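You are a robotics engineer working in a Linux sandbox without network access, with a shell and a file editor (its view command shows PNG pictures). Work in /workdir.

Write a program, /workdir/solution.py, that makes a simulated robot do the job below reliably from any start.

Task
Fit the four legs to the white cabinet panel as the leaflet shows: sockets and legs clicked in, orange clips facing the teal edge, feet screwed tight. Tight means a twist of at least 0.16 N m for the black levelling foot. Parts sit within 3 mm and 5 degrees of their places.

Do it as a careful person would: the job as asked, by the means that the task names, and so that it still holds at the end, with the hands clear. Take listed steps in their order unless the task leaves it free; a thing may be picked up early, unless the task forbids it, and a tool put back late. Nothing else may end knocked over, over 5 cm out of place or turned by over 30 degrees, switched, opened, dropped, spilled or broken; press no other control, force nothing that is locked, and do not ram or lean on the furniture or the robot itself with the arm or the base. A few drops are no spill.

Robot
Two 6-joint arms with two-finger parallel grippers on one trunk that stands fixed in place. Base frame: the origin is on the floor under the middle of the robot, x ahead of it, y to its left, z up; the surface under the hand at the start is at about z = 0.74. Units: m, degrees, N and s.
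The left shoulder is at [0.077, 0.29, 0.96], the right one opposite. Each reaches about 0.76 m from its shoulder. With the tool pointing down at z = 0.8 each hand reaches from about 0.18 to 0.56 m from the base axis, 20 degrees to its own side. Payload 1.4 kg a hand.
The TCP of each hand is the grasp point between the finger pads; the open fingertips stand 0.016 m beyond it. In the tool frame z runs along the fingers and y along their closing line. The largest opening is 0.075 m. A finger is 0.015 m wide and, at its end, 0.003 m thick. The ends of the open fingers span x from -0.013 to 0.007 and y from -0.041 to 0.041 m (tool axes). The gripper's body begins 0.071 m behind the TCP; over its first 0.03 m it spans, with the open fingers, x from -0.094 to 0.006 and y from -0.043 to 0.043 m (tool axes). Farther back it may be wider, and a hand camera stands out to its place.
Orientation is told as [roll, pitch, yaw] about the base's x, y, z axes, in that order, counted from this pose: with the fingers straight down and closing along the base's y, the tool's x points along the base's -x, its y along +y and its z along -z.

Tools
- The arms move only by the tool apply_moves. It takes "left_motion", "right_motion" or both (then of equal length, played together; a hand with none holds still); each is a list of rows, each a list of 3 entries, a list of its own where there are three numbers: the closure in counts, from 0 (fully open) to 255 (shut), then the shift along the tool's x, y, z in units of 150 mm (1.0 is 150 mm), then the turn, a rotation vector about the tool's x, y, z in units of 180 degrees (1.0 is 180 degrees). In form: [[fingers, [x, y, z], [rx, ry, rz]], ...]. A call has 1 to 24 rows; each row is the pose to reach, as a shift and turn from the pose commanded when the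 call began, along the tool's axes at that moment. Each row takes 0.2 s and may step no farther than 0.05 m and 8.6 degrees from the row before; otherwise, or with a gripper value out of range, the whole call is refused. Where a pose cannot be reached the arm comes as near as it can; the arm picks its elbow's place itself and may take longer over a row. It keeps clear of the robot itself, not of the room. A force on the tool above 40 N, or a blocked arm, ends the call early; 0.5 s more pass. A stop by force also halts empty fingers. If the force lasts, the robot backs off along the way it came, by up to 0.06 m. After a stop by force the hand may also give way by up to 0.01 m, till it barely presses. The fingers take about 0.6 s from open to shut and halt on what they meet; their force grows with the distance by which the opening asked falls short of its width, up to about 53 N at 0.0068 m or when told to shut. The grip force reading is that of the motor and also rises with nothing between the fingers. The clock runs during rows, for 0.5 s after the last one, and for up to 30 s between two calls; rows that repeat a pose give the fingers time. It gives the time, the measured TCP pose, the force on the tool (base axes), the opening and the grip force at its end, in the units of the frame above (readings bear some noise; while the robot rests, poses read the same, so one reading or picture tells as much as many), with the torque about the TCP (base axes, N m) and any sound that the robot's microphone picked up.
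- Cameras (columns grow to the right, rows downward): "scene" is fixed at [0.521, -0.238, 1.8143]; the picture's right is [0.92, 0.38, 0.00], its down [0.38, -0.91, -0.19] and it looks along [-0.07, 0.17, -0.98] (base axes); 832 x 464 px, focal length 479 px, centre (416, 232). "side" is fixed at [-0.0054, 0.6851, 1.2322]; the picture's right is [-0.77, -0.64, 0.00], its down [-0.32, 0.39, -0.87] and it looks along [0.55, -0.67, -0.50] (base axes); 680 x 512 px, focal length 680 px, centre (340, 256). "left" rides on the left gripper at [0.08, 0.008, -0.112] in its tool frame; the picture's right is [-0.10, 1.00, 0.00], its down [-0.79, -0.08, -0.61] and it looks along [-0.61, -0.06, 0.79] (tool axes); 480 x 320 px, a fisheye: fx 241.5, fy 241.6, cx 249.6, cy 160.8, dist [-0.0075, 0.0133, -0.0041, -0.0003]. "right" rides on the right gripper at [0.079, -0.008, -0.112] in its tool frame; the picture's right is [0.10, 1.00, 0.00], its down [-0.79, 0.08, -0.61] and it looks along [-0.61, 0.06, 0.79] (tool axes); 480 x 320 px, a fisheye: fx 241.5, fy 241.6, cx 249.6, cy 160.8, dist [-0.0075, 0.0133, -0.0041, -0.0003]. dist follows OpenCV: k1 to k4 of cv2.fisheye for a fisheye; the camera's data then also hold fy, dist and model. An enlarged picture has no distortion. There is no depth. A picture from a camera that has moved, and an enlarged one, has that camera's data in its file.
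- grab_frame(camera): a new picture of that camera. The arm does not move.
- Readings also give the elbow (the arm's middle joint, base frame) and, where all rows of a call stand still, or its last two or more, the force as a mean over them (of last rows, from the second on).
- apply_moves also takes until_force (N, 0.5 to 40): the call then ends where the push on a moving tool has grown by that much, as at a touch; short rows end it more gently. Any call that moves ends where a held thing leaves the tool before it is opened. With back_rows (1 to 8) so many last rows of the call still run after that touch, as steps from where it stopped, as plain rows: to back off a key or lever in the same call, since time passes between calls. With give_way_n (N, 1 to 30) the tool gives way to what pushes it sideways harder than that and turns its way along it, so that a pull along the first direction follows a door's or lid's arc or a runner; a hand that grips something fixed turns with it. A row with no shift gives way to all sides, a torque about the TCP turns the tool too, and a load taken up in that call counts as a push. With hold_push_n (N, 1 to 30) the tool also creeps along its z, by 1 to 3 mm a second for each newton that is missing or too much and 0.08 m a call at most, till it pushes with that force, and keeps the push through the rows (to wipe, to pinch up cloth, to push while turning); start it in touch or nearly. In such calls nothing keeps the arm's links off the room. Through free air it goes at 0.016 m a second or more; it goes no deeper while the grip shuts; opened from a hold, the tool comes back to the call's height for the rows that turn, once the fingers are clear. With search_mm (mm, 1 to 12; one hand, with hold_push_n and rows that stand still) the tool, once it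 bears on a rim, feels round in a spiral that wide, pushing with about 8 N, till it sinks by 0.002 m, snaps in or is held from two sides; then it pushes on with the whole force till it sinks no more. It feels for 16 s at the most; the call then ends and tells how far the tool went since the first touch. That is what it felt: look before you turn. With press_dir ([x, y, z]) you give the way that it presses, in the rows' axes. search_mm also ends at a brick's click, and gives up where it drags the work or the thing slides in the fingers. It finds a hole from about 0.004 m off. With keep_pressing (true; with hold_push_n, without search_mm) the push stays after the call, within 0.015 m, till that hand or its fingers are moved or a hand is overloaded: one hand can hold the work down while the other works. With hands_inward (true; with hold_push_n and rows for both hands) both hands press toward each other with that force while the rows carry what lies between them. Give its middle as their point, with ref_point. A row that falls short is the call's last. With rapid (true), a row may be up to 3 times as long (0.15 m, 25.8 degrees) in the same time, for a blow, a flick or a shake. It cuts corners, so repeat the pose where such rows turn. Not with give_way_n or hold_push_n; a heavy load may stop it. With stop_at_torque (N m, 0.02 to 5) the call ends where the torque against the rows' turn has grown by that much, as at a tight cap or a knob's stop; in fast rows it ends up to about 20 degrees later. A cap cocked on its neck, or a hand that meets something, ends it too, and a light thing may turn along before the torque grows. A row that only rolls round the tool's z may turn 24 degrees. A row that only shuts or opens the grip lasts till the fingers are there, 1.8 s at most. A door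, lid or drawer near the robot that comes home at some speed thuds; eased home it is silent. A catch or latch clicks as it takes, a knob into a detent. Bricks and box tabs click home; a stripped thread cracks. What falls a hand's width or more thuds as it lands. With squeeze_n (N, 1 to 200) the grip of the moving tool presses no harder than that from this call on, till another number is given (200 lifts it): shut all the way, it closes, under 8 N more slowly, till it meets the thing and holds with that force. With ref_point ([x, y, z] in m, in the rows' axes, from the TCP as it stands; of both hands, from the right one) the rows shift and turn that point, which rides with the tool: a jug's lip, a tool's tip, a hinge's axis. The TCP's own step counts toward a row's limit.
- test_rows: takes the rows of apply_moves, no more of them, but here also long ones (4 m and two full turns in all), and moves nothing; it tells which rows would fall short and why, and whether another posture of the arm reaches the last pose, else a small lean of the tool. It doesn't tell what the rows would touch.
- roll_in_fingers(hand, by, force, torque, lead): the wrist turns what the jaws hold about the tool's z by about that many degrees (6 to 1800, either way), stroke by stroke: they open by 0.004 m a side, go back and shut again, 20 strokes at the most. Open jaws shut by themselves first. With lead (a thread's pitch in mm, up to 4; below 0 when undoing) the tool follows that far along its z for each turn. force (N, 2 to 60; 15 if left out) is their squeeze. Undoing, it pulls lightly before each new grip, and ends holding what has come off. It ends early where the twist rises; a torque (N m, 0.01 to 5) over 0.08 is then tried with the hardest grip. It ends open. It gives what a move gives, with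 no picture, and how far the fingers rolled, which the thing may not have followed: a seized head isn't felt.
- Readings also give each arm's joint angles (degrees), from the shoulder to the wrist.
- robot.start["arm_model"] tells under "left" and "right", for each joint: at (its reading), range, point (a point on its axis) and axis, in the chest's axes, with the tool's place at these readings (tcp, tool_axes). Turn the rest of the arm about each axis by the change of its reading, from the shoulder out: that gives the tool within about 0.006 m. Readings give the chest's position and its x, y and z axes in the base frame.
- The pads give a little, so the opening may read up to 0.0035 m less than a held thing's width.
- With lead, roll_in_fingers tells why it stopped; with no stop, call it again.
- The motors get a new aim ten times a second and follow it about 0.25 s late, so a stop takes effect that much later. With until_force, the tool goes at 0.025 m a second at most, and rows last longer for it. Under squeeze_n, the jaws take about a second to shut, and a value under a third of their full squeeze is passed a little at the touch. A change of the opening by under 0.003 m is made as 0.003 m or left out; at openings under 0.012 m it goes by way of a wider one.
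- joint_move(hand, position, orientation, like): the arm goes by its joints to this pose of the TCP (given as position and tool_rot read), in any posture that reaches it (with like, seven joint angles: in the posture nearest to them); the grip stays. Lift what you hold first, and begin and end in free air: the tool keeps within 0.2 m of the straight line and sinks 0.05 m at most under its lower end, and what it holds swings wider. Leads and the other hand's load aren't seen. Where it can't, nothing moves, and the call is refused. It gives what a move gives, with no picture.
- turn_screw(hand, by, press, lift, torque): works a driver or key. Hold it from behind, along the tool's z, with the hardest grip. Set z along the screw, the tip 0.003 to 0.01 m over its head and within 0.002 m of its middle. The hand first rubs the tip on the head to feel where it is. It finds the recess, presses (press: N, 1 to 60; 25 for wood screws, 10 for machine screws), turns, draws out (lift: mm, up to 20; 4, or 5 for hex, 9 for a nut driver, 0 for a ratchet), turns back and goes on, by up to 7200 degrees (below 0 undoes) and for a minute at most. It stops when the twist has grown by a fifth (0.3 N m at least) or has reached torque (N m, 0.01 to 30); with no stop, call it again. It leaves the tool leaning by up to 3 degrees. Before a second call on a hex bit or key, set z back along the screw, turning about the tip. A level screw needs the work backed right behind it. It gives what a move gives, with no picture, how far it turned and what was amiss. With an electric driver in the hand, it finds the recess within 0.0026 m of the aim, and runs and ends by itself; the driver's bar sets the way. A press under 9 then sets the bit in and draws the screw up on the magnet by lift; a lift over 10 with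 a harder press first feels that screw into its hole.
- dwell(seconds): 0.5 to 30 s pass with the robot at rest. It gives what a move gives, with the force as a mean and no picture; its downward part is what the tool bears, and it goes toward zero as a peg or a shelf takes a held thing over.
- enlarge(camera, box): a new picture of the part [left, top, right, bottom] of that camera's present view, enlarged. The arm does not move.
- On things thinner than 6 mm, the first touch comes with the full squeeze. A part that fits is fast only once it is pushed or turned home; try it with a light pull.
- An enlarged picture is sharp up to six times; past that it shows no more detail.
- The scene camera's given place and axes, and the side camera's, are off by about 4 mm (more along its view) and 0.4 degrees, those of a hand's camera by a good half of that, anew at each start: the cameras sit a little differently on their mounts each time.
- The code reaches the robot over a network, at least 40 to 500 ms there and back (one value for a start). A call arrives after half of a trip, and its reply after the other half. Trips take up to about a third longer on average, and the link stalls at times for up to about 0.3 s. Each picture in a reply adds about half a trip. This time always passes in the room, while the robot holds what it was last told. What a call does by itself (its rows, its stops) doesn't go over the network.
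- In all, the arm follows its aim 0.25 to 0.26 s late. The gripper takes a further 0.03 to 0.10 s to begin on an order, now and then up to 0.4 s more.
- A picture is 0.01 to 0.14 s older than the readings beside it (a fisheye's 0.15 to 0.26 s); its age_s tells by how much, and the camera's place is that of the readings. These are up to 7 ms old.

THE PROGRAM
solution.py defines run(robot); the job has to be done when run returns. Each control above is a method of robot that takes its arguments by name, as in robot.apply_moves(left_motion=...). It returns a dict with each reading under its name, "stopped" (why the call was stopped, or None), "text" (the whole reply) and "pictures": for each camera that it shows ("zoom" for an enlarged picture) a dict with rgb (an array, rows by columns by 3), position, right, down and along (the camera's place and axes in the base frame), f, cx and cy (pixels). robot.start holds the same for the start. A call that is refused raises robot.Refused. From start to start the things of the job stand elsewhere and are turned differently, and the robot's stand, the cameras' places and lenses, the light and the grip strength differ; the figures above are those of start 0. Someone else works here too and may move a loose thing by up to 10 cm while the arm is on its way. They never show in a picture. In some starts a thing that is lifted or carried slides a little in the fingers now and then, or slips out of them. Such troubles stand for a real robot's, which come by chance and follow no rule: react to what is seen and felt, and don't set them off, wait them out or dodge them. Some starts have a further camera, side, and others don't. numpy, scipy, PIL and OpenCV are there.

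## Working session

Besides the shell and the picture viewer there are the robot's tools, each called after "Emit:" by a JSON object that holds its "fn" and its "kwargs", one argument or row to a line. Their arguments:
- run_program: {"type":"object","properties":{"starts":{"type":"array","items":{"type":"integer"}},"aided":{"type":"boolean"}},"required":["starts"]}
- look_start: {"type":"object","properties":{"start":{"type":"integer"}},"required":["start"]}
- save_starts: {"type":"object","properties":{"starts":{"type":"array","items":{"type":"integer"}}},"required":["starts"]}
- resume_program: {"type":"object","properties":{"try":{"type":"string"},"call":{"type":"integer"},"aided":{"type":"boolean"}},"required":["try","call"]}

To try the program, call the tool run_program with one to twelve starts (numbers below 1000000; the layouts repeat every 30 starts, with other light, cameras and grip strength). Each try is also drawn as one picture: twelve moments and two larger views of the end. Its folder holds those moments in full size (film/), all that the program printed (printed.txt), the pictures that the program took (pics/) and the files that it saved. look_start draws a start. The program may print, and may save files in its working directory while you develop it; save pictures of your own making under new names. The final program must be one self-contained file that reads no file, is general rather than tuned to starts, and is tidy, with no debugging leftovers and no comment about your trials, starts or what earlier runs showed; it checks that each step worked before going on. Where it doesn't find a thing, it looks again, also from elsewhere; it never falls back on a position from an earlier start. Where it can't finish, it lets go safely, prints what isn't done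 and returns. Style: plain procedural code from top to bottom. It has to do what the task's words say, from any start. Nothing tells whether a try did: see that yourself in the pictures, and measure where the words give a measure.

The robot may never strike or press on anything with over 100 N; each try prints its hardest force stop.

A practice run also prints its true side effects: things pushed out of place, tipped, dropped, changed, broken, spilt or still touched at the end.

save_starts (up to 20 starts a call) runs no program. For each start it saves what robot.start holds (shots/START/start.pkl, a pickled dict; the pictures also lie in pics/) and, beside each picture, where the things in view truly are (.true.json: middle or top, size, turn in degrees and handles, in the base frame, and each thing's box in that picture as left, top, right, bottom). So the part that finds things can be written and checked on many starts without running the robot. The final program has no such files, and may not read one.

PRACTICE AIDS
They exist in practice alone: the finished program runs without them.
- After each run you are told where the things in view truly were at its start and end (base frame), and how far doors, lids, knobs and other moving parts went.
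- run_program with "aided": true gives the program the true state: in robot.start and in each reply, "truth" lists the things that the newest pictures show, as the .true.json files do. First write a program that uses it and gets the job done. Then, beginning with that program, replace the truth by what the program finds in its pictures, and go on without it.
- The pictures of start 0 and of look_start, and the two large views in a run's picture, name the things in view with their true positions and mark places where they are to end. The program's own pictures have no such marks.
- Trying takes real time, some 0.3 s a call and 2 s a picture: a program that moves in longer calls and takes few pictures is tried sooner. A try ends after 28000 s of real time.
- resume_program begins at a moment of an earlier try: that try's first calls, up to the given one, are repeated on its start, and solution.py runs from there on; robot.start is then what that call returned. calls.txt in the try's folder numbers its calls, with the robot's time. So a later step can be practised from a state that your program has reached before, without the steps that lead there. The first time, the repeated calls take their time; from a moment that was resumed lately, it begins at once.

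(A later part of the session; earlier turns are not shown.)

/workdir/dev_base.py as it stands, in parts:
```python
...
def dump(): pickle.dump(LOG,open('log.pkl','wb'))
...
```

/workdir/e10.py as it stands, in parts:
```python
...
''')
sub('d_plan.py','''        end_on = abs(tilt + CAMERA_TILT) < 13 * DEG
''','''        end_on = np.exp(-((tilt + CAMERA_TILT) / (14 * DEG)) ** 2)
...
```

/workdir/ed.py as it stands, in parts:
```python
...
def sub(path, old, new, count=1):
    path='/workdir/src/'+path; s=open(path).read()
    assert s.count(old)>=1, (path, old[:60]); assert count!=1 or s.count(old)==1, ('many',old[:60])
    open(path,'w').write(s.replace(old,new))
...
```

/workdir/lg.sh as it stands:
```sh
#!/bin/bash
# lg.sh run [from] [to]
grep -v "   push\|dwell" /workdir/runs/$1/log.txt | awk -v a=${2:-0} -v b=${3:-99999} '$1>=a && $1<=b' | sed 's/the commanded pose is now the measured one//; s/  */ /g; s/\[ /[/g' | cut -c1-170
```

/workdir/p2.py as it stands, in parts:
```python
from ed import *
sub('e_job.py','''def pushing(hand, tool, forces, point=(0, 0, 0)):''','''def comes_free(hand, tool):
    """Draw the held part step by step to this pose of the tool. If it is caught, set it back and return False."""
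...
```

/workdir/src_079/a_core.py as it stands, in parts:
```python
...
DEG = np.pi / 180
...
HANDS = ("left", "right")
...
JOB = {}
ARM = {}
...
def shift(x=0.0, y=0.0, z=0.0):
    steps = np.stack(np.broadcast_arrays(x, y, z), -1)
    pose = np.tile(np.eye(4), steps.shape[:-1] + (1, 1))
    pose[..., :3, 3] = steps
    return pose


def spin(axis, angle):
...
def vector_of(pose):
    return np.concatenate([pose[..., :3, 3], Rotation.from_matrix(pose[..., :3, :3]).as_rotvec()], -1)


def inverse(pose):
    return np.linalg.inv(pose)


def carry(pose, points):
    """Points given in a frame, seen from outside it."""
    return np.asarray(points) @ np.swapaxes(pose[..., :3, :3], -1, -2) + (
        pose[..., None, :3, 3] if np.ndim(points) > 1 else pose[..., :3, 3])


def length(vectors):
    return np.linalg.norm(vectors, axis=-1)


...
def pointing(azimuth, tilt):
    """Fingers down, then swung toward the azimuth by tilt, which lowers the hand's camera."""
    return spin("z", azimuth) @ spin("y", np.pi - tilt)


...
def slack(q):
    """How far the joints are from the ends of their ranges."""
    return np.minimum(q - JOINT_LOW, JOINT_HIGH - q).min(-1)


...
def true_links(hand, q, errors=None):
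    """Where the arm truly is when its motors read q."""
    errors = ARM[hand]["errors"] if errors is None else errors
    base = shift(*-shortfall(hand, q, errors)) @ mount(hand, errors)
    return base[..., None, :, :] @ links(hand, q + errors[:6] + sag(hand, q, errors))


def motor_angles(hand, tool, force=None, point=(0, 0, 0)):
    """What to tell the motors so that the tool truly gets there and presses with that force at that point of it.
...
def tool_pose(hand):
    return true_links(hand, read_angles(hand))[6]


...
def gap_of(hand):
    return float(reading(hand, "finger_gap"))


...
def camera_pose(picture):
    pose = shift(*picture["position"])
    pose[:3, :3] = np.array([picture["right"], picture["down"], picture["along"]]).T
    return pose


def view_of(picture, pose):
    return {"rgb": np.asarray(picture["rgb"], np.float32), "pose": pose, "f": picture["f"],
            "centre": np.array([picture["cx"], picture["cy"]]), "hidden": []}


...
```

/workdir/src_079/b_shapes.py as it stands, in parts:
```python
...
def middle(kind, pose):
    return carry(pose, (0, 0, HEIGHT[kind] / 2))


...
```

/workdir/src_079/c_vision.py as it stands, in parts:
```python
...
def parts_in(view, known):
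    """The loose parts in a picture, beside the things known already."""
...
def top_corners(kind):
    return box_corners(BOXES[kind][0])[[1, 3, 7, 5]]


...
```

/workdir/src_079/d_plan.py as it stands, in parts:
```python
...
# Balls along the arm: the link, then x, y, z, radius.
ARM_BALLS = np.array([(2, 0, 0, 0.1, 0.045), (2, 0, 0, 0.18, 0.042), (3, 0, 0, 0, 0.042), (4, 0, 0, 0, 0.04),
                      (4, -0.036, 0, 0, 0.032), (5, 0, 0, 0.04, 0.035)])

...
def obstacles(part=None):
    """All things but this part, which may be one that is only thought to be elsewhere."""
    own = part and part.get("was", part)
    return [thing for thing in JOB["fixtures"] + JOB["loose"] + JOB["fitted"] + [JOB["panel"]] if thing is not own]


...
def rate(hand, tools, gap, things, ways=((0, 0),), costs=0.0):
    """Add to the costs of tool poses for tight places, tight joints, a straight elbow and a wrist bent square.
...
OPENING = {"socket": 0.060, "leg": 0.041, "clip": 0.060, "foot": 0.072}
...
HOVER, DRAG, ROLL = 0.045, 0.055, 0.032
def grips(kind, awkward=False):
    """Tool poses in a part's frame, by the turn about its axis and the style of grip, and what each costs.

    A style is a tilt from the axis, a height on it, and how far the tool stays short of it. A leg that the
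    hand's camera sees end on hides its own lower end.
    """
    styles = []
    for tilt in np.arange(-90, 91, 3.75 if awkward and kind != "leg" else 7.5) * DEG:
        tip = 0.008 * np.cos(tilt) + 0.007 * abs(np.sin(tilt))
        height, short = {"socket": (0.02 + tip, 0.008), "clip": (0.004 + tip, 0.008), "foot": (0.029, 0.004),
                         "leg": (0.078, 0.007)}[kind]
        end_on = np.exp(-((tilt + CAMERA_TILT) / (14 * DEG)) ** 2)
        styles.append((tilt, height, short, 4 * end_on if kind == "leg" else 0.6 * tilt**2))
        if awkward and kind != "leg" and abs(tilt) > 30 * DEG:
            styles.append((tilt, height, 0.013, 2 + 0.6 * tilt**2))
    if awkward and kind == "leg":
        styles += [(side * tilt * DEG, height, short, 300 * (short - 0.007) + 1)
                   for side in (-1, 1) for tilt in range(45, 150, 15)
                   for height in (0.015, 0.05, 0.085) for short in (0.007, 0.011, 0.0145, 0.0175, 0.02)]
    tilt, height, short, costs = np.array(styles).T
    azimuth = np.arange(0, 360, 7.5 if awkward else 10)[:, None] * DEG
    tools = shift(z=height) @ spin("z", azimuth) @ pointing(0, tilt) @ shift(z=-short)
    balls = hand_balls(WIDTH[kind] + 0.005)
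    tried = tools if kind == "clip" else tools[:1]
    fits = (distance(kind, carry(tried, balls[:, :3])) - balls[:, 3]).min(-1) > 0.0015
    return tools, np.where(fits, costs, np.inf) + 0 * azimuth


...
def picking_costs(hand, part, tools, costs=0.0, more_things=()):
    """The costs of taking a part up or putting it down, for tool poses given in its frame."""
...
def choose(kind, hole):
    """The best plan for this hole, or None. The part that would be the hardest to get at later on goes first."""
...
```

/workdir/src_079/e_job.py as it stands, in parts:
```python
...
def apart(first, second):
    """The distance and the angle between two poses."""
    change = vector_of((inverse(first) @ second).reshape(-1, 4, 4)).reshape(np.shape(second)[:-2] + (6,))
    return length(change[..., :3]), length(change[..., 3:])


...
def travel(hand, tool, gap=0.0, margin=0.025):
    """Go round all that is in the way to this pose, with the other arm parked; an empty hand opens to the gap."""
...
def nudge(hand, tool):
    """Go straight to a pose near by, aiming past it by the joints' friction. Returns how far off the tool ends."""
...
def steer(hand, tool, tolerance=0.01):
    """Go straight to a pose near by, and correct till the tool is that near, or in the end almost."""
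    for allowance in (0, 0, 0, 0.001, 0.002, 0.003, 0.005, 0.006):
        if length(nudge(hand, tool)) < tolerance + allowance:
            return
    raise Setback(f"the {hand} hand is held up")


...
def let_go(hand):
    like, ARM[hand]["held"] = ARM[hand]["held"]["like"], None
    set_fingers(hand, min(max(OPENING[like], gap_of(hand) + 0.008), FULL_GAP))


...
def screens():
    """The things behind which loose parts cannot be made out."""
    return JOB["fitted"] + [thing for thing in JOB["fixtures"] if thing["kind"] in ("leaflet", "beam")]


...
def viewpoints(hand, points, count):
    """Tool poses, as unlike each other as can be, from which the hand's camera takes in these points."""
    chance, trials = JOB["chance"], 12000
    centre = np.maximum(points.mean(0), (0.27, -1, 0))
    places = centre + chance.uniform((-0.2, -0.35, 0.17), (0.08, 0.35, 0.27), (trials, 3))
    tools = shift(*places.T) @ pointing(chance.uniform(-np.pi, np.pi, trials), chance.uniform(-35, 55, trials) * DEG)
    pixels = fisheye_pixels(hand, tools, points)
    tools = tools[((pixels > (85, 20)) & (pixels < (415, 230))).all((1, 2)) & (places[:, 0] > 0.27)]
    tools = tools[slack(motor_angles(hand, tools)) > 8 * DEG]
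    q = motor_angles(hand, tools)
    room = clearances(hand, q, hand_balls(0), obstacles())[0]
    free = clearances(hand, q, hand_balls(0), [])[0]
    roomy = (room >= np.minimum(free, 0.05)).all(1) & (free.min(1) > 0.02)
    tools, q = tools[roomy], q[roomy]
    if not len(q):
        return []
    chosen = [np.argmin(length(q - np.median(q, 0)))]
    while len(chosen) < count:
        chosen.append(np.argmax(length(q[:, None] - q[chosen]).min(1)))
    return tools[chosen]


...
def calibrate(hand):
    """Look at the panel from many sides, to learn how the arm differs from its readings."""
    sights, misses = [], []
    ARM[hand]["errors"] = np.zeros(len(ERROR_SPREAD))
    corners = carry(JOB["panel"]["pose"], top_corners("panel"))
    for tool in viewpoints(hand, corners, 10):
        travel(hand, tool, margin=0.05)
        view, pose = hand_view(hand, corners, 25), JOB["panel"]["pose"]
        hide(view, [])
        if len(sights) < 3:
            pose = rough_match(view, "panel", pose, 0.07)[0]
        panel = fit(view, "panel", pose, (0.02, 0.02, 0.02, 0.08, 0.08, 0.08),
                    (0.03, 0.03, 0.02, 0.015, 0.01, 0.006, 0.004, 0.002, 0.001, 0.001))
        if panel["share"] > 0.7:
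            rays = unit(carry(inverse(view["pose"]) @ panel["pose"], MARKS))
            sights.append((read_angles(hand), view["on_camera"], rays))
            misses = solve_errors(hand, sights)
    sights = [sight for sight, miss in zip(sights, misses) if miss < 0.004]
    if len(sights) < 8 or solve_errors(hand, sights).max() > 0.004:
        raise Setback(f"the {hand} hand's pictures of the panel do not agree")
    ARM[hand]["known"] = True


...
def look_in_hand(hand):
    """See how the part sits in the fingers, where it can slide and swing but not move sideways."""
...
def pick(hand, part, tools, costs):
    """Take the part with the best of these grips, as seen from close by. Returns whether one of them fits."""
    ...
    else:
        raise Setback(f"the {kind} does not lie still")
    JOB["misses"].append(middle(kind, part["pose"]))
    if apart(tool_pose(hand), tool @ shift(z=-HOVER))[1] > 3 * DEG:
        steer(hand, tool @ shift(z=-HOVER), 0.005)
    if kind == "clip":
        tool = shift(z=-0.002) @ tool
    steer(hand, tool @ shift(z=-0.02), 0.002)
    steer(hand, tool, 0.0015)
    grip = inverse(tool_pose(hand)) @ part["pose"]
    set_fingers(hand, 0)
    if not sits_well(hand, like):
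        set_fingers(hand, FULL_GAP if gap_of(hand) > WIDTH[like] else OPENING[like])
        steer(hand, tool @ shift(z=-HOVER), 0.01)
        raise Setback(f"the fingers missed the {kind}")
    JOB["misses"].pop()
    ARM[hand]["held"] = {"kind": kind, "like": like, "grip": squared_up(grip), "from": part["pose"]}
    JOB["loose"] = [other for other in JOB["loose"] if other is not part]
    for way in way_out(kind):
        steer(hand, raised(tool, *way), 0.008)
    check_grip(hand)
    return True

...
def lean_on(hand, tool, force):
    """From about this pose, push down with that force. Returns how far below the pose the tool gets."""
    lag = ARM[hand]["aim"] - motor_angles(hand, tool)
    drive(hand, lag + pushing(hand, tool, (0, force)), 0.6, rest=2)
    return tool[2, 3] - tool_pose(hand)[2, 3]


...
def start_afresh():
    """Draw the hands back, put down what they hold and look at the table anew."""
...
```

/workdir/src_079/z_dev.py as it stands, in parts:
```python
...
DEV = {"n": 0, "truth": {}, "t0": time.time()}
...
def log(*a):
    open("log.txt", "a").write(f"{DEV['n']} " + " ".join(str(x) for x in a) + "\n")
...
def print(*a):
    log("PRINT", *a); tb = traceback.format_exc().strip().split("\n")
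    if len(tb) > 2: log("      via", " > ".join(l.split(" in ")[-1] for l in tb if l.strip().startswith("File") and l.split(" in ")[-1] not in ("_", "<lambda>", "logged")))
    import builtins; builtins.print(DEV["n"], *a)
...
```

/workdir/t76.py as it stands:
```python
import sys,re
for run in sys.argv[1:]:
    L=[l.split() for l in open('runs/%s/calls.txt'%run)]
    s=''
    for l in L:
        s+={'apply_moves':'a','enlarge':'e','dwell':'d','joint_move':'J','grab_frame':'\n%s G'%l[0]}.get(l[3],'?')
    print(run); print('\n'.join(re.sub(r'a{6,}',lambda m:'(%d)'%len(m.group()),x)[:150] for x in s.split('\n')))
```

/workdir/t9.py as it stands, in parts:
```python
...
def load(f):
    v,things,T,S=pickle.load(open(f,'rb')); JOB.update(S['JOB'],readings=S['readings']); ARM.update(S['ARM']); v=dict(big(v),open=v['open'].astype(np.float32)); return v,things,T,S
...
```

View /workdir/o.png

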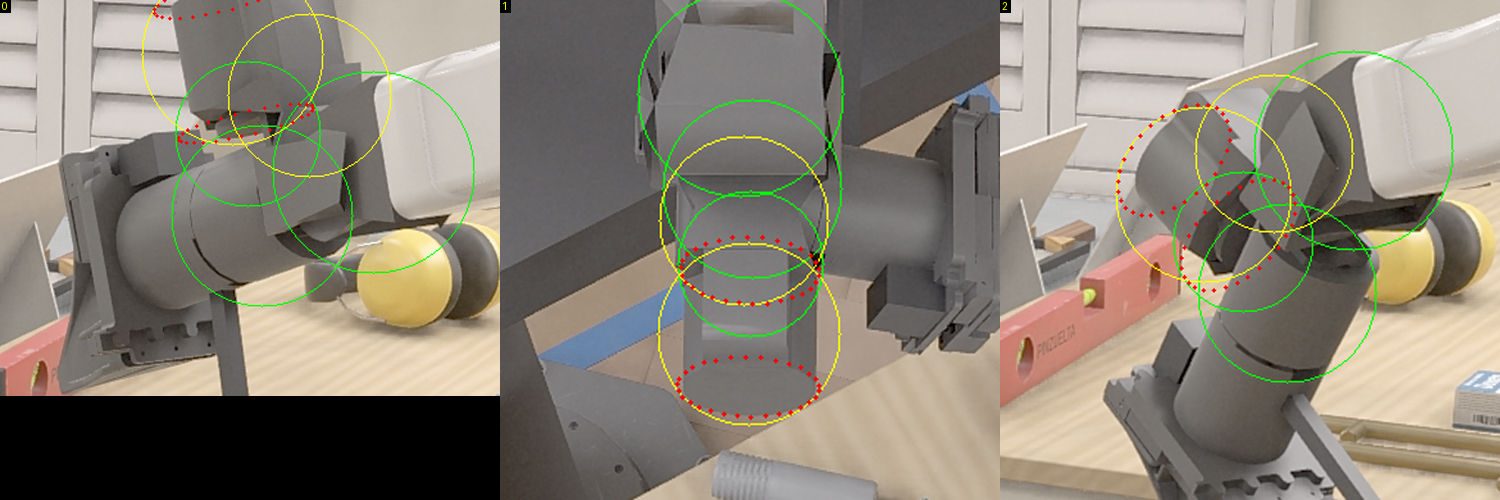

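View /workdir/o2.png

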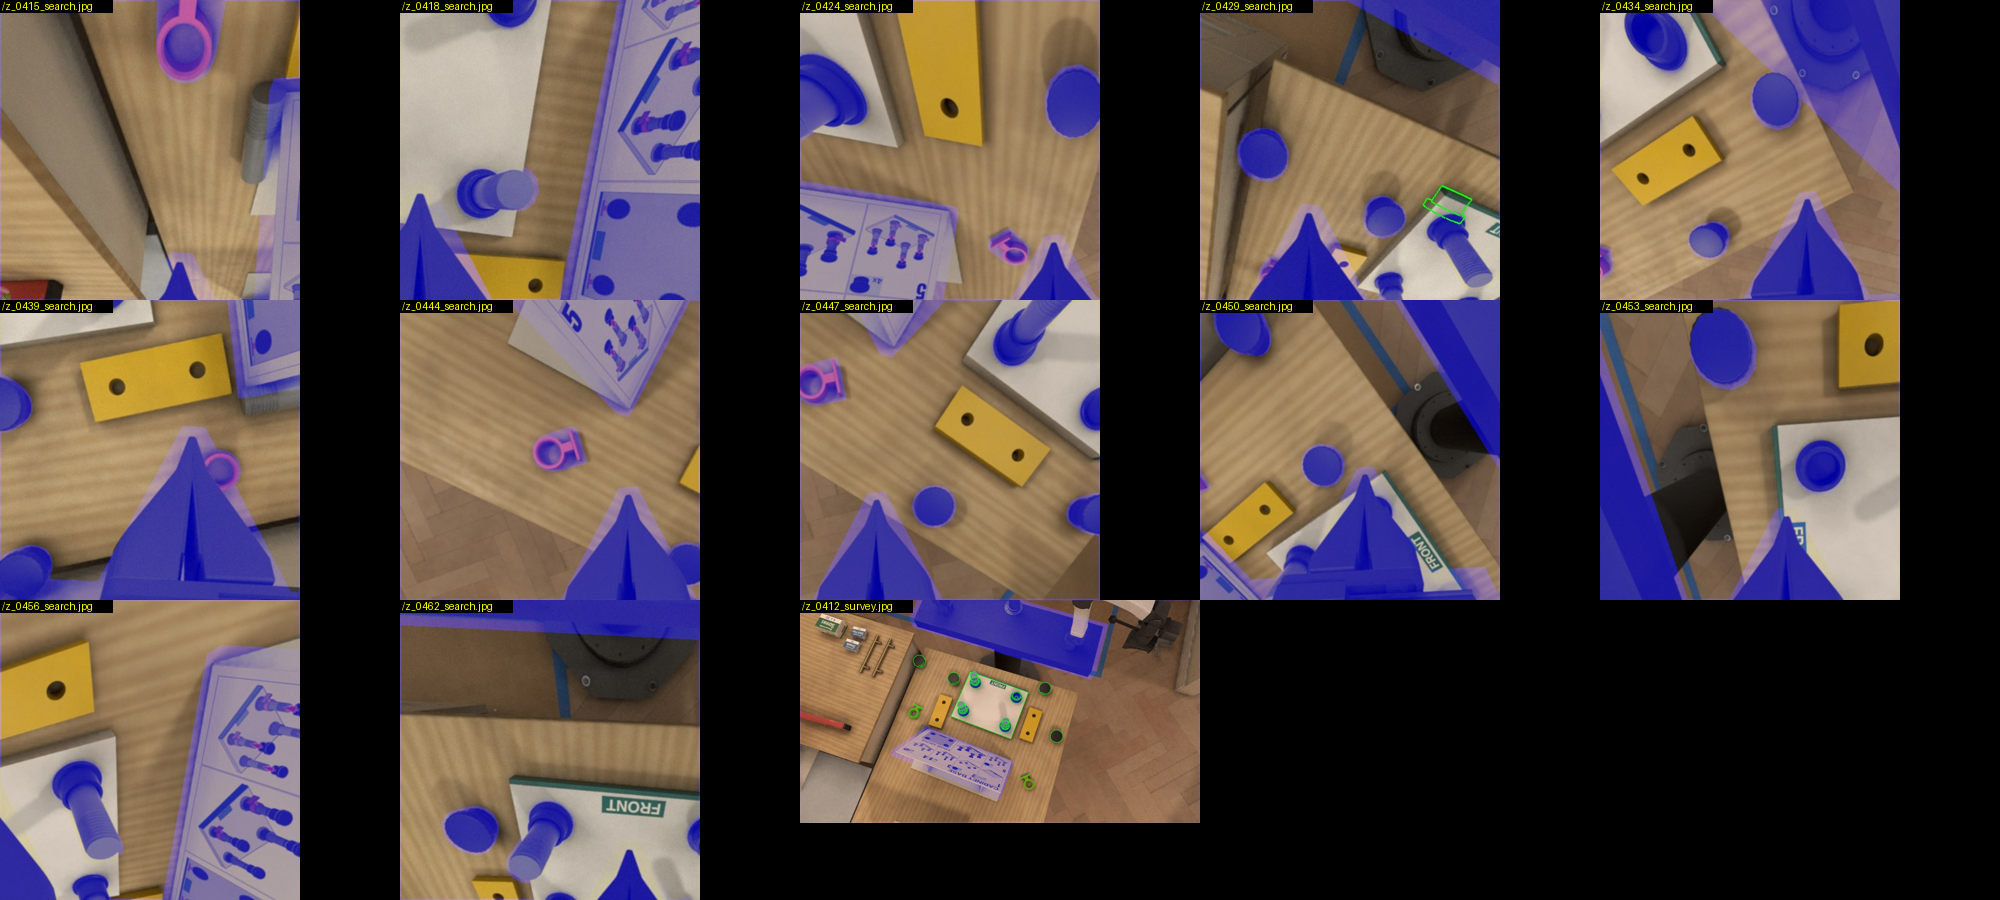

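```bash
cd /workdir && PYTHONPATH=. python - <<'E'
from ed import *
sub('d_plan.py','''ARM_BALLS = np.array([(2, 0, 0, 0.1, 0.045), (2, 0, 0, 0.18, 0.042), (3, 0, 0, 0, 0.042), (4, 0, 0, 0, 0.04),
                      (4, -0.036, 0, 0, 0.032), (5, 0, 0, 0.04, 0.035)])''','''ARM_BALLS = np.array([(2, 0, 0, 0.1, 0.045), (2, 0, 0, 0.18, 0.042), (3, 0, 0, 0, 0.042), (3, -0.06, 0, 0.03, 0.036),
                      (4, 0, 0, 0, 0.04), (4, -0.07, 0, 0, 0.039), (5, 0, 0, 0.04, 0.035)])''')
E
cat > t93.py <<'E'
exec(open('/workdir/t9.py').read().split("if __name__")[0])
import json
from PIL import Image
T,S=pickle.load(open('runs/080_start329/s_0412.pkl','rb')); JOB.update(S['JOB'],readings=S['readings']); ARM.update(S['ARM'])
def pic(f):
    d=json.load(open(f+'.json')); d['rgb']=np.array(Image.open(f+'.png').convert('RGB')); return d
d=pic('runs/079_start329/pics/379_zoom'); 
if 'position' not in d: print(d.keys())
v=view_of(d,shift(z=JOB['scene_lift'])@camera_pose(d))
P=[p for p in parts_in(v,screens()) if p['kind']=='leg']
for p in P: print(middle('leg',p['pose'])*1000,p['pose'][:3,2]*100,p['share'],p['merit'])
leg=P[0]; JOB['loose'].append(leg); JOB['setbacks']=1
pickle.dump((T,{'JOB':{k:x for k,x in JOB.items() if k!='readings'},'ARM':ARM,'readings':JOB['readings']}),open('c329.pkl','wb'))
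for t in JOB['fixtures']: print(t['kind'],vector_of(t['pose'])*1000)
lf=[t for t in JOB['fixtures'] if t['kind']=='leaflet'][0]; print(carry(lf['pose'],top_corners('leaflet'))*1000)
h='right'; tools,costs=grips('leg',True); W=leg['pose']@tools
ok=np.isfinite(costs)&(W[...,2,2]<-0.4); print('fit',ok.sum())
q=motor_angles(h,W); ok2=ok&(slack(q)>0); print('reach',ok2.sum(), 'any tilt', (np.isfinite(costs)&(slack(q)>0)).sum())
for name,things in (('none',[]),('leg',[leg]),('table',[leg]+[t for t in obstacles(leg) if t['kind']=='table']),('no leaflet',[leg]+[t for t in obstacles(leg) if t['kind']!='leaflet']),('all',[leg]+obstacles(leg))):
    c=rate(h,W,OPENING['leg'],things,((0,0),(0,0.02),(0,HOVER)),np.where(ok,costs,np.inf)); print(name,np.isfinite(c).sum(),c.min())
print(picking_costs(h,leg,tools,costs).min())
for i in zip(*np.nonzero(np.isfinite(costs)&(slack(q)>0))):
    if abs(W[i][2,1])<0.14 and W[i][2,2]<0.1: print('tilt %.0f'%(np.arccos(-W[i][2,2])/DEG),'x up %.1f'%W[i][2,0],'tcp',tools[i][:3,3]*1000,'q',q[i]/DEG) if np.random.rand()<0.15 else 0
E
python t93.py
```

```text
[ 791.1 -266.   756.1] [96.1 27.7 -1.6] 0.9570731861250741 28.960713028907776
rack [ 523.  -182.6  756.     0.     0.  1535.9]
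rack [ 453.   237.4  756.     0.     0.  1466.1]
leaflet [  633.     -6.6   740.    -36.6 -1046.8   -63.3]
table [  0.   0. 740.   0.   0.   0.]
cabinet [   0.  -380.6  740.     0.     0.     0. ]
beam [ 0.2 -2.9 -0.1  0.   0.  -3.4]
mast [ 0.2 -2.9 -0.1  0.   0.  -3.4]
shoulder [ 61.2 296.8 959.9   0.    0.   -3.4]
shoulder [  59.2 -303.1  959.9    0.     0.    -3.4]
[[ 618.3 -216.1  740. ]
 [ 647.6  202.9  740. ]
 [ 797.3  192.4  999.8]
 [ 768.  -226.6  999.8]]
fit 3694
reach 18 any tilt 98
none 18 2.4332504007326303
leg 18 2.4940098544260145
table 6 5.984946978572637
no leaflet 6 5.984946978572637
all 0 inf
inf
```

```bash
cd /workdir && cat > t94.py <<'E'
exec(open('/workdir/t9.py').read().split("if __name__")[0])
T,S=pickle.load(open('c329.pkl','rb')); JOB.update(S['JOB'],readings=S['readings']); ARM.update(S['ARM'])
leg=JOB['loose'][-1]; h='right'; print(ARM[h]['errors'][:6]/DEG, ARM[h]['errors'][12:15]*1000)
rows=[]
for height in (0.0,0.004,0.008,0.015,0.022):
  for short in (0.007,0.011,0.0145):
    tilt=np.arange(-150,151,3.75)*DEG; az=np.arange(0,360,7.5)[:,None]*DEG
    tools=shift(z=height)@spin('z',az)@pointing(0,tilt)@shift(z=-short)
    c=picking_costs(h,leg,tools); i=np.unravel_index(c.argmin(),c.shape); W=leg['pose']@tools[i]
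    print(height,short,np.isfinite(c).sum(),'%.1f'%c.min(),*(['style',tilt[i[1]]/DEG,'tilt %.0f'%(np.arccos(-W[2,2])/DEG),'y up %.2f x up %.2f'%(W[2,1],W[2,0]),motor_angles(h,W)/DEG] if np.isfinite(c.min()) else []))
E
python t94.py; cat t87.py
```

```text
[-0.3  0.7  0.9  0.3 -0.   0. ] [ 5.  -1.5  2.5]
0.0 0.007 1 5.3 style 138.75 tilt 48 y up -0.00 x up -0.74 [ -0.2  83.7  26.9  20.9 -12.4 -11.1]
0.0 0.011 1 2.0 style 138.75 tilt 48 y up -0.00 x up -0.74 [ -0.3  80.4  33.   18.1 -12.5 -11.2]
0.0 0.0145 2 1.1 style 138.75 tilt 48 y up -0.00 x up -0.74 [ -0.4  78.6  36.3  16.7 -12.6 -11.3]
0.004 0.007 0 inf
0.004 0.011 0 inf
0.004 0.0145 2 2.2 style 138.75 tilt 48 y up -0.00 x up -0.74 [ -0.2  81.3  30.7  19.5 -12.5 -11.2]
0.008 0.007 0 inf
0.008 0.011 0 inf
0.008 0.0145 1 6.9 style 142.5 tilt 52 y up 0.13 x up -0.78 [ -2.2  80.9  34.2  13.7 -19.2  -5.9]
0.015 0.007 0 inf
0.015 0.011 0 inf
0.015 0.0145 0 inf
0.022 0.007 0 inf
0.022 0.011 0 inf
0.022 0.0145 0 inf
import sys,os
os.environ['OMP_NUM_THREADS']='1'; os.environ['OPENBLAS_NUM_THREADS']='1'
exec(open('offl.py').read())
new_short=shortfall
def old_short(q,e): return np.zeros(3)
def desc(p): return 'none' if not p else '%s%.1f'%('drag' if 'stroke' in p else 'stage' if 'spot' in p else '',p['cost'])
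runs=sorted(glob.glob('runs/063_*')+glob.glob('runs/058_*')+glob.glob('runs/052_*')+glob.glob('runs/056_*'))[int(sys.argv[1])::2]
for run in runs:
    out=[];seen=set();t0=time.time()
    for f in sorted(glob.glob(run+'/s_*.pkl'))[1:]:
        T,S=pickle.load(open(f,'rb')); JOB.update(S['JOB'],readings=S['readings']); ARM.update(S['ARM']); JOB['setbacks']=0
        todo=[(k,h) for k,h in fitting_order() if not any(p['kind']==k for p in stack_at(h))]
        if not todo or todo[0] in seen or todo[0][0]=='foot' and len(seen)>10: continue
        seen.add(todo[0]); r=[]; c=[]
        for shortfall in (old_short,new_short):
            JOB['chance']=np.random.default_rng(1); p=choose(*todo[0]); r.append(desc(p)); c.append(p['cost'] if p else 99)
        if abs(c[0]-c[1])>0.4 or c[1]==99: out.append('%s%d %s>%s'%(todo[0][0][0],todo[0][1],*r))
    print(run[5:],int(run.split('start')[1])%30,len(seen),'%ds'%(time.time()-t0),[int(ARM[h]['errors'][12]*1000) for h in HANDS],' | '.join(out),flush=True)
```

```bash
cd /workdir && python t76.py 079_start328 079_start323 | cut -c1-110
```

```text
079_start328
JJ
3 GeeeeeeaadeadeadeadeadeadeadeaJ
34 GeeeeeeadeadeadeaJ
52 GeeeeeeadeadeadeadeadeadeadeaJ
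82 GeeeeeeadeadeadeadeadeadeadeadeaaJ
116 GeeeeeeadeadeadeadeadeaJ
140 GeeeeeeaddeadeadeadeaJ
162 GeeeeeeadeadeadeadeadeadeadeadeadeadeaaJaadeadeadeadeadeadeadeadeadeadeaJ
235 Geeeeeeaadae(8)eadee(30)J
291 Geeeeeeadae(9)eadee(10)J
327 Geeeeeeade(9)eadee(10)J
362 Geeeeeeaadeaaaaaeadee(12)J
396 Geeeeeeaadeaaaaaeaadee(10)Jaaade(11)J
446 Geeeeeeaade(7)eaaadeee(9)de(11)J
495 Geeeeeeaadaeaaaaaeaadeee(11)de(7)J
540 Geeeeeeaadae(12)de(8)de(10)eaadeee(16)de(9)J
621 Geeeeeeadae(6)eadee(12)JadeaJ
661 Geeeeeeadae(7)de(7)Jaade(7)eaadee(13)deaJ
723 Geeeeeeaadae(6)eadee(11)de(105)J(7)J(7)J(6)J
888 Geeeeeeadaeaaaaaeadee(8)de(97)J(7)JaaaaaJ
1031 Geeeeeeadeaaaaaeadee(12)Jaade(77)J(7)J(6)J
1161 Geeeeeeaaddeaaaaaeaddee(10)Jade(61)J(8)J(7)JaaaaaJ
1283 GeeeeeeaaadeadeadeaaJaadeadeaJ
1313 Geeeeee
079_start323
JJ
3 GeeeeaadeadeadeadeadeaJ
26 GeeeeadeadeadeadeadeadeadeadeadeadeaJaadeadeadeadeadeadeadeadeadeadeaJ
96 Geeeeaddae(6)eaadee(12)J
131 Geeeeadaeaaaaaeadee(11)J
162 GeeeeaadeaaJ
174 Geeeeaade(8)eaadee(11)J
209 Geeeeaade(7)eadee(13)J
244 Geeeeaaade(6)eaadee(10)de(9)J
288 Geeeeaade(8)eeaadeeee(11)de(8)J
336 Geeeeadaeaaaaaeaadeee(9)de(7)J
376 Geeeeadae(6)dee(6)Jaadae(6)eeaadeee(11)Jaade(7)J
444 Geeeeadaeaaaaaeaddee(13)deaaJaaade(10)deade(9)JaadeaaJ
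519 Geeeeaadae(7)deaaaaaJaadae(6)eadee(13)deaJ
577 Geeeeadae(9)eadee(10)de(143)J(7)J(6)J
771 Geeeeadaeaaaaaeadee(11)dde(125)J(7)JaaaaaJ
944 Geeeeaade(7)eaadeee(11)de(77)J(7)J(6)J
1073 Geeeeade(6)eaadee(13)de(71)J(7)J(7)JaaaaaJ
1202 GeeeeaadeaJaade(11)JadeaJaadeaaJ
1241 Geeee
```

```bash
cd /workdir && cat > t95.py <<'E'
exec(open('/workdir/t9.py').read().split("if __name__")[0])
for run in sorted(glob.glob('runs/0[5-6]*_start*')):
    n=int(run.split('start')[1])
    fs=sorted(glob.glob(run+'/s_*.pkl'))
    if n%30 not in (28,23,0,24) or len(fs)<2 or not glob.glob(run+'/cal_*'): continue
    T,S=pickle.load(open(fs[1],'rb')); JOB.update(S['JOB'],readings=S['readings']); ARM.update(S['ARM'])
    corners=carry(JOB['panel']['pose'],top_corners('panel'))
    for h in HANDS:
        e=ARM[h]['errors'].copy(); bad=[];rt=[]
        for k in range(4):
            ARM[h]['errors']=e*0; V=viewpoints(h,corners,10); q0=motor_angles(h,V); ARM[h]['errors']=e
            bad.append(int((slack(motor_angles(h,V))<-0.1).sum())); rt.append(np.abs(motor_angles(h,true_links(h,q0)[:,6])-q0).max()/DEG)
        print(run,h,'unreachable after calibration',bad,'round trip %.1f'%max(rt), 'min elbow %.0f'%(q0[:,2].min()/DEG))
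E
python t95.py
```

```text
runs/053_start203 left unreachable after calibration [1, 0, 0, 0] round trip 0.0 min elbow 53
runs/053_start203 right unreachable after calibration [0, 0, 0, 0] round trip 0.7 min elbow 51
runs/053_start208 left unreachable after calibration [1, 1, 0, 1] round trip 0.1 min elbow 47
runs/053_start208 right unreachable after calibration [0, 0, 0, 0] round trip 0.0 min elbow 48
runs/054_start203 left unreachable after calibration [1, 0, 0, 0] round trip 0.1 min elbow 53
runs/054_start203 right unreachable after calibration [0, 0, 0, 0] round trip 0.7 min elbow 51
runs/058_start210 left unreachable after calibration [0, 0, 1, 0] round trip 0.1 min elbow 56
runs/058_start210 right unreachable after calibration [0, 0, 0, 0] round trip 0.0 min elbow 72
runs/058_start233 left unreachable after calibration [1, 0, 0, 0] round trip 0.1 min elbow 59
runs/058_start233 right unreachable after calibration [0, 0, 0, 0] round trip 0.3 min elbow 39
```

```bash
cd /workdir && PYTHONPATH=. python - <<'E'
from ed import *
sub('e_job.py','''    if not len(q):
        return []
    chosen''','''    if not len(q):
        return tools
    chosen''')
sub('e_job.py','''    for tool in viewpoints(hand, corners, 10):
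        travel(hand, tool, margin=0.05)
''','''    for q in motor_angles(hand, viewpoints(hand, corners, 10)):
        travel(hand, true_links(hand, q)[6], margin=0.05)
''')
sub('d_plan.py','''                   for height in (0.015, 0.05, 0.085) for short in (0.007, 0.011, 0.0145, 0.0175, 0.02)]
''','''                   for height in (0.015, 0.05, 0.085) for short in (0.007, 0.011, 0.0145, 0.0175, 0.02)]
        # At the limit of reach, just the nearer end can be pinched.
        styles += [(side * (90 + end * slant) * DEG, 0.05 - end * out, short, 300 * (short - 0.007 + out - 0.038) + 3)
                   for side in (-1, 1) for end in (-1, 1) for slant in (37.5, 45, 49, 52.5)
                   for out in (0.042, 0.046, 0.05) for short in (0.011, 0.0145)]
''')
sub('e_job.py','''    steer(hand, tool, 0.0015)
    grip = inverse(tool_pose(hand)) @ part["pose"]
''','''    steer(hand, tool, 0.0015)
    shallow = length(tools[index][:2, 3]) - 0.007
    if kind == "leg" and shallow > 0.002:
        # Fingertips that close above a leg's axis flip it away, so they are set right down on the table.
        nudge(hand, shift(z=-shallow) @ tool)
    grip = inverse(tool_pose(hand)) @ part["pose"]
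''')
E
cat > x_shallow.py <<'E'
def script():
    plan = choose("leg", 2); h = plan["hand"]; part = plan["part"]
    old_look, old_nudge = look_at, nudge
    def off_look(hand, part):
        old_look(hand, part); part["pose"] = shift(*DEV["err"]) @ part["pose"]
    def no_nudge(hand, tool):
        import sys
        if sys._getframe(1).f_code.co_name == "pick":
            if DEV["old"]: return
            r = old_nudge(hand, tool); log("   lowered", r * 1000, "z", tool_pose(hand)[2, 3] * 1000); return r
        return old_nudge(hand, tool)
    globals().update(look_at=off_look, nudge=no_nudge)
    for DEV["old"], DEV["err"] in DEV["cases"]:
        log("CASE", DEV["old"], DEV["err"])
        try:
            if not pick(h, part, plan["tools"], plan["costs"]): log("no grip"); break
            log("   held", gap_of(h)); held = ARM[h]["held"]
            tool = shift(*-np.array(DEV["err"]) * (1, 1, 1)) @ held["from"] @ inverse(held["grip"])
            steer(h, shift(z=0.008) @ tool, 0.003); steer(h, shift(z=-0.002) @ tool, 0.004); let_go(h); steer(h, tool @ shift(z=-HOVER), 0.01)
            part = {"kind": "leg", "pose": shift(*-np.array(DEV["err"])) @ held["from"]}; JOB["loose"].append(part)
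        except Setback as e:
            print(e); break
    start_afresh()
DEV.update(resume="/workdir/runs/080_start326/s_0384.pkl", script=script, verbose=1)
E
./mk.sh "$(cat x_shallow.py)
DEV['cases']=[(0,(0,0,0)),(0,(0,0,0.003)),(0,(-0.004,0,0.003)),(0,(0,0,0.005)),(1,(0,0,0)),(1,(0,0,0.002)),(1,(0,0,0.004))]"
```

```text
2422 solution.py
```

Emit:
{"fn": "resume_program", "kwargs": {
  "try": "080_start326",
  "call": 384,
  "aided": true
}}

```text
start 326: the program ran to its end; ended at 865 s after 76 calls; force stops 0; side effects: none; picture: runs/082_start326/film.png
truly, at the start (base frame, m): white cabinet panel middle [0.502, 0.07, 0.749], turned -90.0 degrees; orange plinth clip middle [0.456, 0.372, 0.748], turned 177.0 degrees; orange plinth clip middle [0.555, -0.265, 0.748], turned 74.0 degrees; black leg socket middle [0.558, 0.429, 0.76], turned -20.0 degrees; grey cabinet leg middle [0.333, 0.151, 0.756], turned 137.0 degrees; black levelling foot middle [0.367, 0.315, 0.757], turned 162.0 degrees; black leg socket middle [0.504, -0.141, 0.764], turned -92.0 degrees; grey cabinet leg middle [0.652, -0.193, 0.756], turned 97.0 degrees; black levelling foot middle [0.325, -0.069, 0.757], turned 92.0 degrees; black leg socket middle [0.657, 0.309, 0.76], turned -177.0 degrees; grey cabinet leg middle [0.723, 0.377, 0.756], turned 7.0 degrees; black levelling foot middle [0.288, 0.419, 0.757], turned -139.0 degrees; black leg socket middle [0.594, -0.144, 0.764], turned -92.0 degrees; grey cabinet leg middle [0.41, -0.157, 0.756], turned 147.0 degrees; black levelling foot middle [0.444, -0.276, 0.757], turned -42.0 degrees; shelf pin box middle [0.374, -0.568, 0.903], turned -86.0 degrees
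truly, at the end (base frame, m): white cabinet panel middle [0.502, 0.07, 0.749], turned -90.0 degrees; orange plinth clip middle [0.456, 0.372, 0.748], turned 177.0 degrees; orange plinth clip middle [0.555, -0.265, 0.748], turned 74.0 degrees; black leg socket middle [0.58, 0.175, 0.766], turned -30.0 degrees; grey cabinet leg middle [0.58, -0.035, 0.813], turned 140.0 degrees; black levelling foot middle [0.367, 0.315, 0.757], turned 162.0 degrees; black leg socket middle [0.43, -0.035, 0.766], turned -100.0 degrees; grey cabinet leg middle [0.43, -0.035, 0.813], turned -111.0 degrees; black levelling foot middle [0.325, -0.069, 0.757], turned 92.0 degrees; black leg socket middle [0.43, 0.175, 0.766], turned -132.0 degrees; grey cabinet leg middle [0.786, 0.384, 0.756], turned 10.0 degrees; black levelling foot middle [0.288, 0.419, 0.757], turned -139.0 degrees; black leg socket middle [0.58, -0.035, 0.766], turned -32.0 degrees; grey cabinet leg middle [0.58, 0.175, 0.813], turned -106.0 degrees; black levelling foot middle [0.444, -0.276, 0.757], turned -42.0 degrees; shelf pin box middle [0.374, -0.568, 0.903], turned -86.0 degrees
451 the fingers missed the leg
```

```bash
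cd /workdir && ./lg.sh 082_start326 | cut -c1-120
```

```text
384 plan left 9.3 [720.7 384.8 755.2] tilt 93 stage [560. 450.]
384 CASE 0 (0, 0, 0)
388 look_at share 0.83 found 157 moved [3. 1.7 -0.4] 5deg err[4.4 0.9 -1.2] tilt 89/90
389 steer 1 [1.4 -0.5 -2.2] 0.1deg lag [0.2 0.7 -0.7 0.4 -0.1 0.2]
390 steer 1 [0.5 -0.1 0.9] 0.2deg lag [0.2 0.7 -0.7 0.5 0.1 0.1]
391 steer 1 [-0.1 -1.1 -0.3] 0.2deg lag [-0.1 0.7 -0.8 0.6 -0.4 -0.2]
392 lowered [2.8 1.4 9.1] z 767.6476765328229
393 shut 0.0308 tilt 38
394 steer 1 [-3.6 -0.1 -6.5] 0.9deg lag [0.1 -0.7 -0. 0. -0. -0.1]
395 steer 1 [-1. 0.6 -2.7] 0.6deg lag [0.1 -1.1 0.9 -1. 0.1 -0.4]
395 held 0.0308
396 steer 1 [2.7 -0.4 1.2] 0.7deg lag [-0. 0.2 -0. -0.4 0.2 -0.4]
397 steer 1 [1.3 0.7 1.5] 0.6deg lag [0.1 0.6 -0. 0.3 0. -0.1]
399 steer 1 [-0.2 -0.7 -4.5] 0.2deg lag [0.2 -0.8 0.2 0.1 0.3 0.1]
399 CASE 0 (0, 0, 0.003)
402 look_at share 0.91 found 133 moved [-0.2 -0.2 1.3] 2deg err[4.3 1.6 0.2] tilt 89/90
403 steer 1 [0.6 -0.2 1.6] 0.4deg lag [-0.1 0.4 0. 0.1 -0.2 -0.5]
404 steer 1 [-0.1 0.6 0.8] 0.3deg lag [0.1 0.7 -0.8 0.7 0.1 -0.4]
405 lowered [4. -0.3 4.9] z 767.2580669961634
406 shut 0.0308 tilt 38
408 steer 2 [-2.9 -0.8 -2.4] 0.7deg lag [-0.1 -0.6 -0.7 -0.1 -0.2 -0.1]
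409 steer 1 [0. -0.2 -2.8] 0.5deg lag [-0.1 -1.3 1.2 -1. -0.3 -0.1]
409 held 0.0311
410 steer 1 [2. 1.1 0.4] 0.5deg lag [0. 0.1 0.2 -0.7 -0. 0.3]
416 steer 6 [4.2 0.5 5.1] 1.1deg lag [-0. 1.2 0.5 1.9 -0.4 0.8]
417 ! ["left hand out of reach, approached as far as the arm can: row 1 (row 1: the arm can't take that pose from this p
419 steer 1 [-0.7 -0.2 -3.7] 0.1deg lag [-0.1 -0.6 -0.1 0.3 -0.1 0.2]
419 CASE 0 (-0.004, 0, 0.003)
422 look_at share 0.84 found 152 moved [1.3 -0.8 0.1] 2deg err[3.6 1.9 0.2] tilt 89/90
423 steer 1 [0.5 0.3 -0.1] 0.1deg lag [-0.2 0.2 0. 0.1 -0.2 -0.1]
424 steer 1 [0.2 1. 1. ] 0.3deg lag [0. 0.5 -0.5 0.5 -0.1 0.3]
425 lowered [3.1 -0.1 4.6] z 767.0604465666197
426 shut 0.0313 tilt 38
428 steer 2 [2.5 -0.2 4.6] 0.4deg lag [-0.1 -0.6 0.4 -0.6 0.1 -0.1]
429 steer 1 [-1.9 0.4 -4.4] 0.4deg lag [-0.1 -0.7 -0.2 -0.2 -0.1 -0.2]
429 held 0.0311
431 steer 2 [1.4 0.3 1. ] 0.1deg lag [0.1 0.2 -0. -0.7 0.4 0.1]
436 steer 5 [3.4 -0.2 4.8] 1.0deg lag [-0. 1.1 -0.3 2. 0. 0.4]
438 steer 1 [-1.5 0.3 -4.4] 0.2deg lag [-0.2 -0.6 -0.3 0.4 -0.2 -0.4]
438 CASE 0 (0, 0, 0.005)
441 look_at share 0.85 found 133 moved [13.2 2. -0.4] 4deg err[4.8 2.9 -0.2] tilt 89/90
442 steer 1 [-0.2 -0.3 0.8] 0.2deg lag [-0.1 0.6 -0.7 0.6 0.2 0.4]
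443 steer 1 [-1. 0.8 0.2] 0.2deg lag [0.1 1.1 -1.6 1.2 0.3 0.2]
447 steer 4 [1.3 0.4 -0.6] 0.4deg lag [0.1 -0.1 0.2 0.4 0. 0.2]
448 lowered [2.9 0.2 5.8] z 769.7371622770099
451 steer 1 [-2.1 -0.7 -4.1] 0.4deg lag [-0.1 -0.4 -0.4 0.2 -0.4 -0.1]
451 PRINT the fingers missed the leg
451 via script > pick
460 survey ccffffl panel [501.2 78.6] 179.8 off [-3.8 8.6 0. ]
460 END t 521
```

```bash
cd /workdir && PYTHONPATH=. python - <<'E'
from ed import *
sub('e_job.py','''    shallow = length(tools[index][:2, 3]) - 0.007
    if kind == "leg" and shallow > 0.002:
        # Fingertips that close above a leg's axis flip it away, so they are set right down on the table.
        nudge(hand, shift(z=-shallow) @ tool)
''','''    if kind == "leg" and length(tools[index][:2, 3]) > 0.009 and abs(part["pose"][2, 2]) < 0.5:
        # Fingertips that close above a lying leg's axis flip it away, so they are set right down on the table.
        lean_on(hand, tool, 3)
''')
E
cat > x_shallow.py <<'E'
def script():
    plan = choose("leg", 2); h = plan["hand"]; part = plan["part"]
    old_look, old_lean = look_at, lean_on
    def off_look(hand, part):
        old_look(hand, part); part["pose"] = shift(*DEV["err"]) @ part["pose"]
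    def no_lean(hand, tool, force):
        if DEV["old"]: return
        r = old_lean(hand, tool, force); log("   lowered", (tool_pose(hand) - tool)[:3, 3] * 1000, f"{apart(tool_pose(hand), tool)[1] / DEG:.1f}deg z", tool_pose(hand)[2, 3] * 1000); return r
    globals().update(look_at=off_look, lean_on=no_lean)
    for DEV["old"], DEV["err"], out in DEV["cases"]:
        log("CASE", DEV["old"], DEV["err"])
        try:
            if not pick(h, part, plan["tools"], plan["costs"]): log("no grip"); break
            log("   held", gap_of(h)); held = ARM[h]["held"]; look_in_hand(h)
            pose = shift(out, 0, 0) @ shift(*-np.array(DEV["err"])) @ held["from"]; tool = pose @ inverse(held["grip"])
            steer(h, shift(z=0.008) @ tool, 0.003); steer(h, shift(z=-0.001) @ tool, 0.005); let_go(h); steer(h, tool @ shift(z=-HOVER), 0.01)
            part = {"kind": "leg", "pose": pose}; JOB["loose"].append(part)
        except Setback as e:
            print(e); break
    start_afresh()
DEV.update(resume="/workdir/runs/080_start326/s_0384.pkl", script=script)
E
./mk.sh "$(cat x_shallow.py)
DEV['cases']=[(0,(0,0,0),0),(0,(0,0,0.005),0),(0,(0.004,0,0.005),0),(0,(-0.004,0,-0.003),0.008),(0,(0,0,0.005),0.008),(0,(0,0,0.003),0),(1,(0,0,0),0),(1,(0,0,0.003),0)]"
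```

```text
2418 solution.py
```

Emit:
{"fn": "resume_program", "kwargs": {
  "try": "080_start326",
  "call": 384,
  "aided": true
}}

```text
start 326: the program ran to its end; ended at 806 s after 43 calls; force stops 0; side effects: none; picture: runs/083_start326/film.png
truly, at the start (base frame, m): white cabinet panel middle [0.502, 0.07, 0.749], turned -90.0 degrees; orange plinth clip middle [0.456, 0.372, 0.748], turned 177.0 degrees; orange plinth clip middle [0.555, -0.265, 0.748], turned 74.0 degrees; black leg socket middle [0.558, 0.429, 0.76], turned -20.0 degrees; grey cabinet leg middle [0.333, 0.151, 0.756], turned 137.0 degrees; black levelling foot middle [0.367, 0.315, 0.757], turned 162.0 degrees; black leg socket middle [0.504, -0.141, 0.764], turned -92.0 degrees; grey cabinet leg middle [0.652, -0.193, 0.756], turned 97.0 degrees; black levelling foot middle [0.325, -0.069, 0.757], turned 92.0 degrees; black leg socket middle [0.657, 0.309, 0.76], turned -177.0 degrees; grey cabinet leg middle [0.723, 0.377, 0.756], turned 7.0 degrees; black levelling foot middle [0.288, 0.419, 0.757], turned -139.0 degrees; black leg socket middle [0.594, -0.144, 0.764], turned -92.0 degrees; grey cabinet leg middle [0.41, -0.157, 0.756], turned 147.0 degrees; black levelling foot middle [0.444, -0.276, 0.757], turned -42.0 degrees; shelf pin box middle [0.374, -0.568, 0.903], turned -86.0 degrees
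truly, at the end (base frame, m): white cabinet panel middle [0.502, 0.07, 0.749], turned -90.0 degrees; orange plinth clip middle [0.456, 0.372, 0.748], turned 177.0 degrees; orange plinth clip middle [0.555, -0.265, 0.748], turned 74.0 degrees; black leg socket middle [0.58, 0.175, 0.766], turned -30.0 degrees; grey cabinet leg middle [0.58, -0.035, 0.813], turned 140.0 degrees; black levelling foot middle [0.367, 0.315, 0.757], turned 162.0 degrees; black leg socket middle [0.43, -0.035, 0.766], turned -100.0 degrees; grey cabinet leg middle [0.43, -0.035, 0.813], turned -111.0 degrees; black levelling foot middle [0.325, -0.069, 0.757], turned 92.0 degrees; black leg socket middle [0.43, 0.175, 0.766], turned -132.0 degrees; grey cabinet leg middle [0.86, 0.419, 0.756], turned 18.0 degrees; black levelling foot middle [0.288, 0.419, 0.757], turned -139.0 degrees; black leg socket middle [0.58, -0.035, 0.766], turned -32.0 degrees; grey cabinet leg middle [0.58, 0.175, 0.813], turned -106.0 degrees; black levelling foot middle [0.444, -0.276, 0.757], turned -42.0 degrees; shelf pin box middle [0.374, -0.568, 0.903], turned -86.0 degrees
418 the fingers missed the leg
```

```bash
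cd /workdir && ./lg.sh 083_start326 | cut -c1-120
```

```text
384 plan left 9.3 [720.7 384.8 755.2] tilt 93 stage [560. 450.]
384 CASE 0 (0, 0, 0)
389 look_at share 0.85 found 157 moved [3.3 2.3 -0.3] 5deg err[4.7 1.5 -1.1] tilt 89/90
397 lowered [-2. -1.3 -4.5] 0.8deg z 766.2915785074764
398 shut 0.0306 tilt 36
401 held 0.0308
403 in_hand share 0.90 found 84 moved [1.4 -0. -4.9] [0. 2.4 0.1] err[2.6 1.5 1.7] tilt 91/90
403 wide 0.62 70 m9 swing 152 near m34 m32
408 CASE 0 (0, 0, 0.005)
411 look_at share 0.82 found 154 moved [1.2 1.8 1.2] 2deg err[4. 3.2 0.1] tilt 89/90
415 lowered [-0.8 0.3 -3. ] 0.4deg z 768.8104987485079
418 PRINT the fingers missed the leg
418 via script > pick
427 survey ccffffl panel [501.3 78.6] 179.8 off [-3.7 8.6 0. ]
427 END t 63
```

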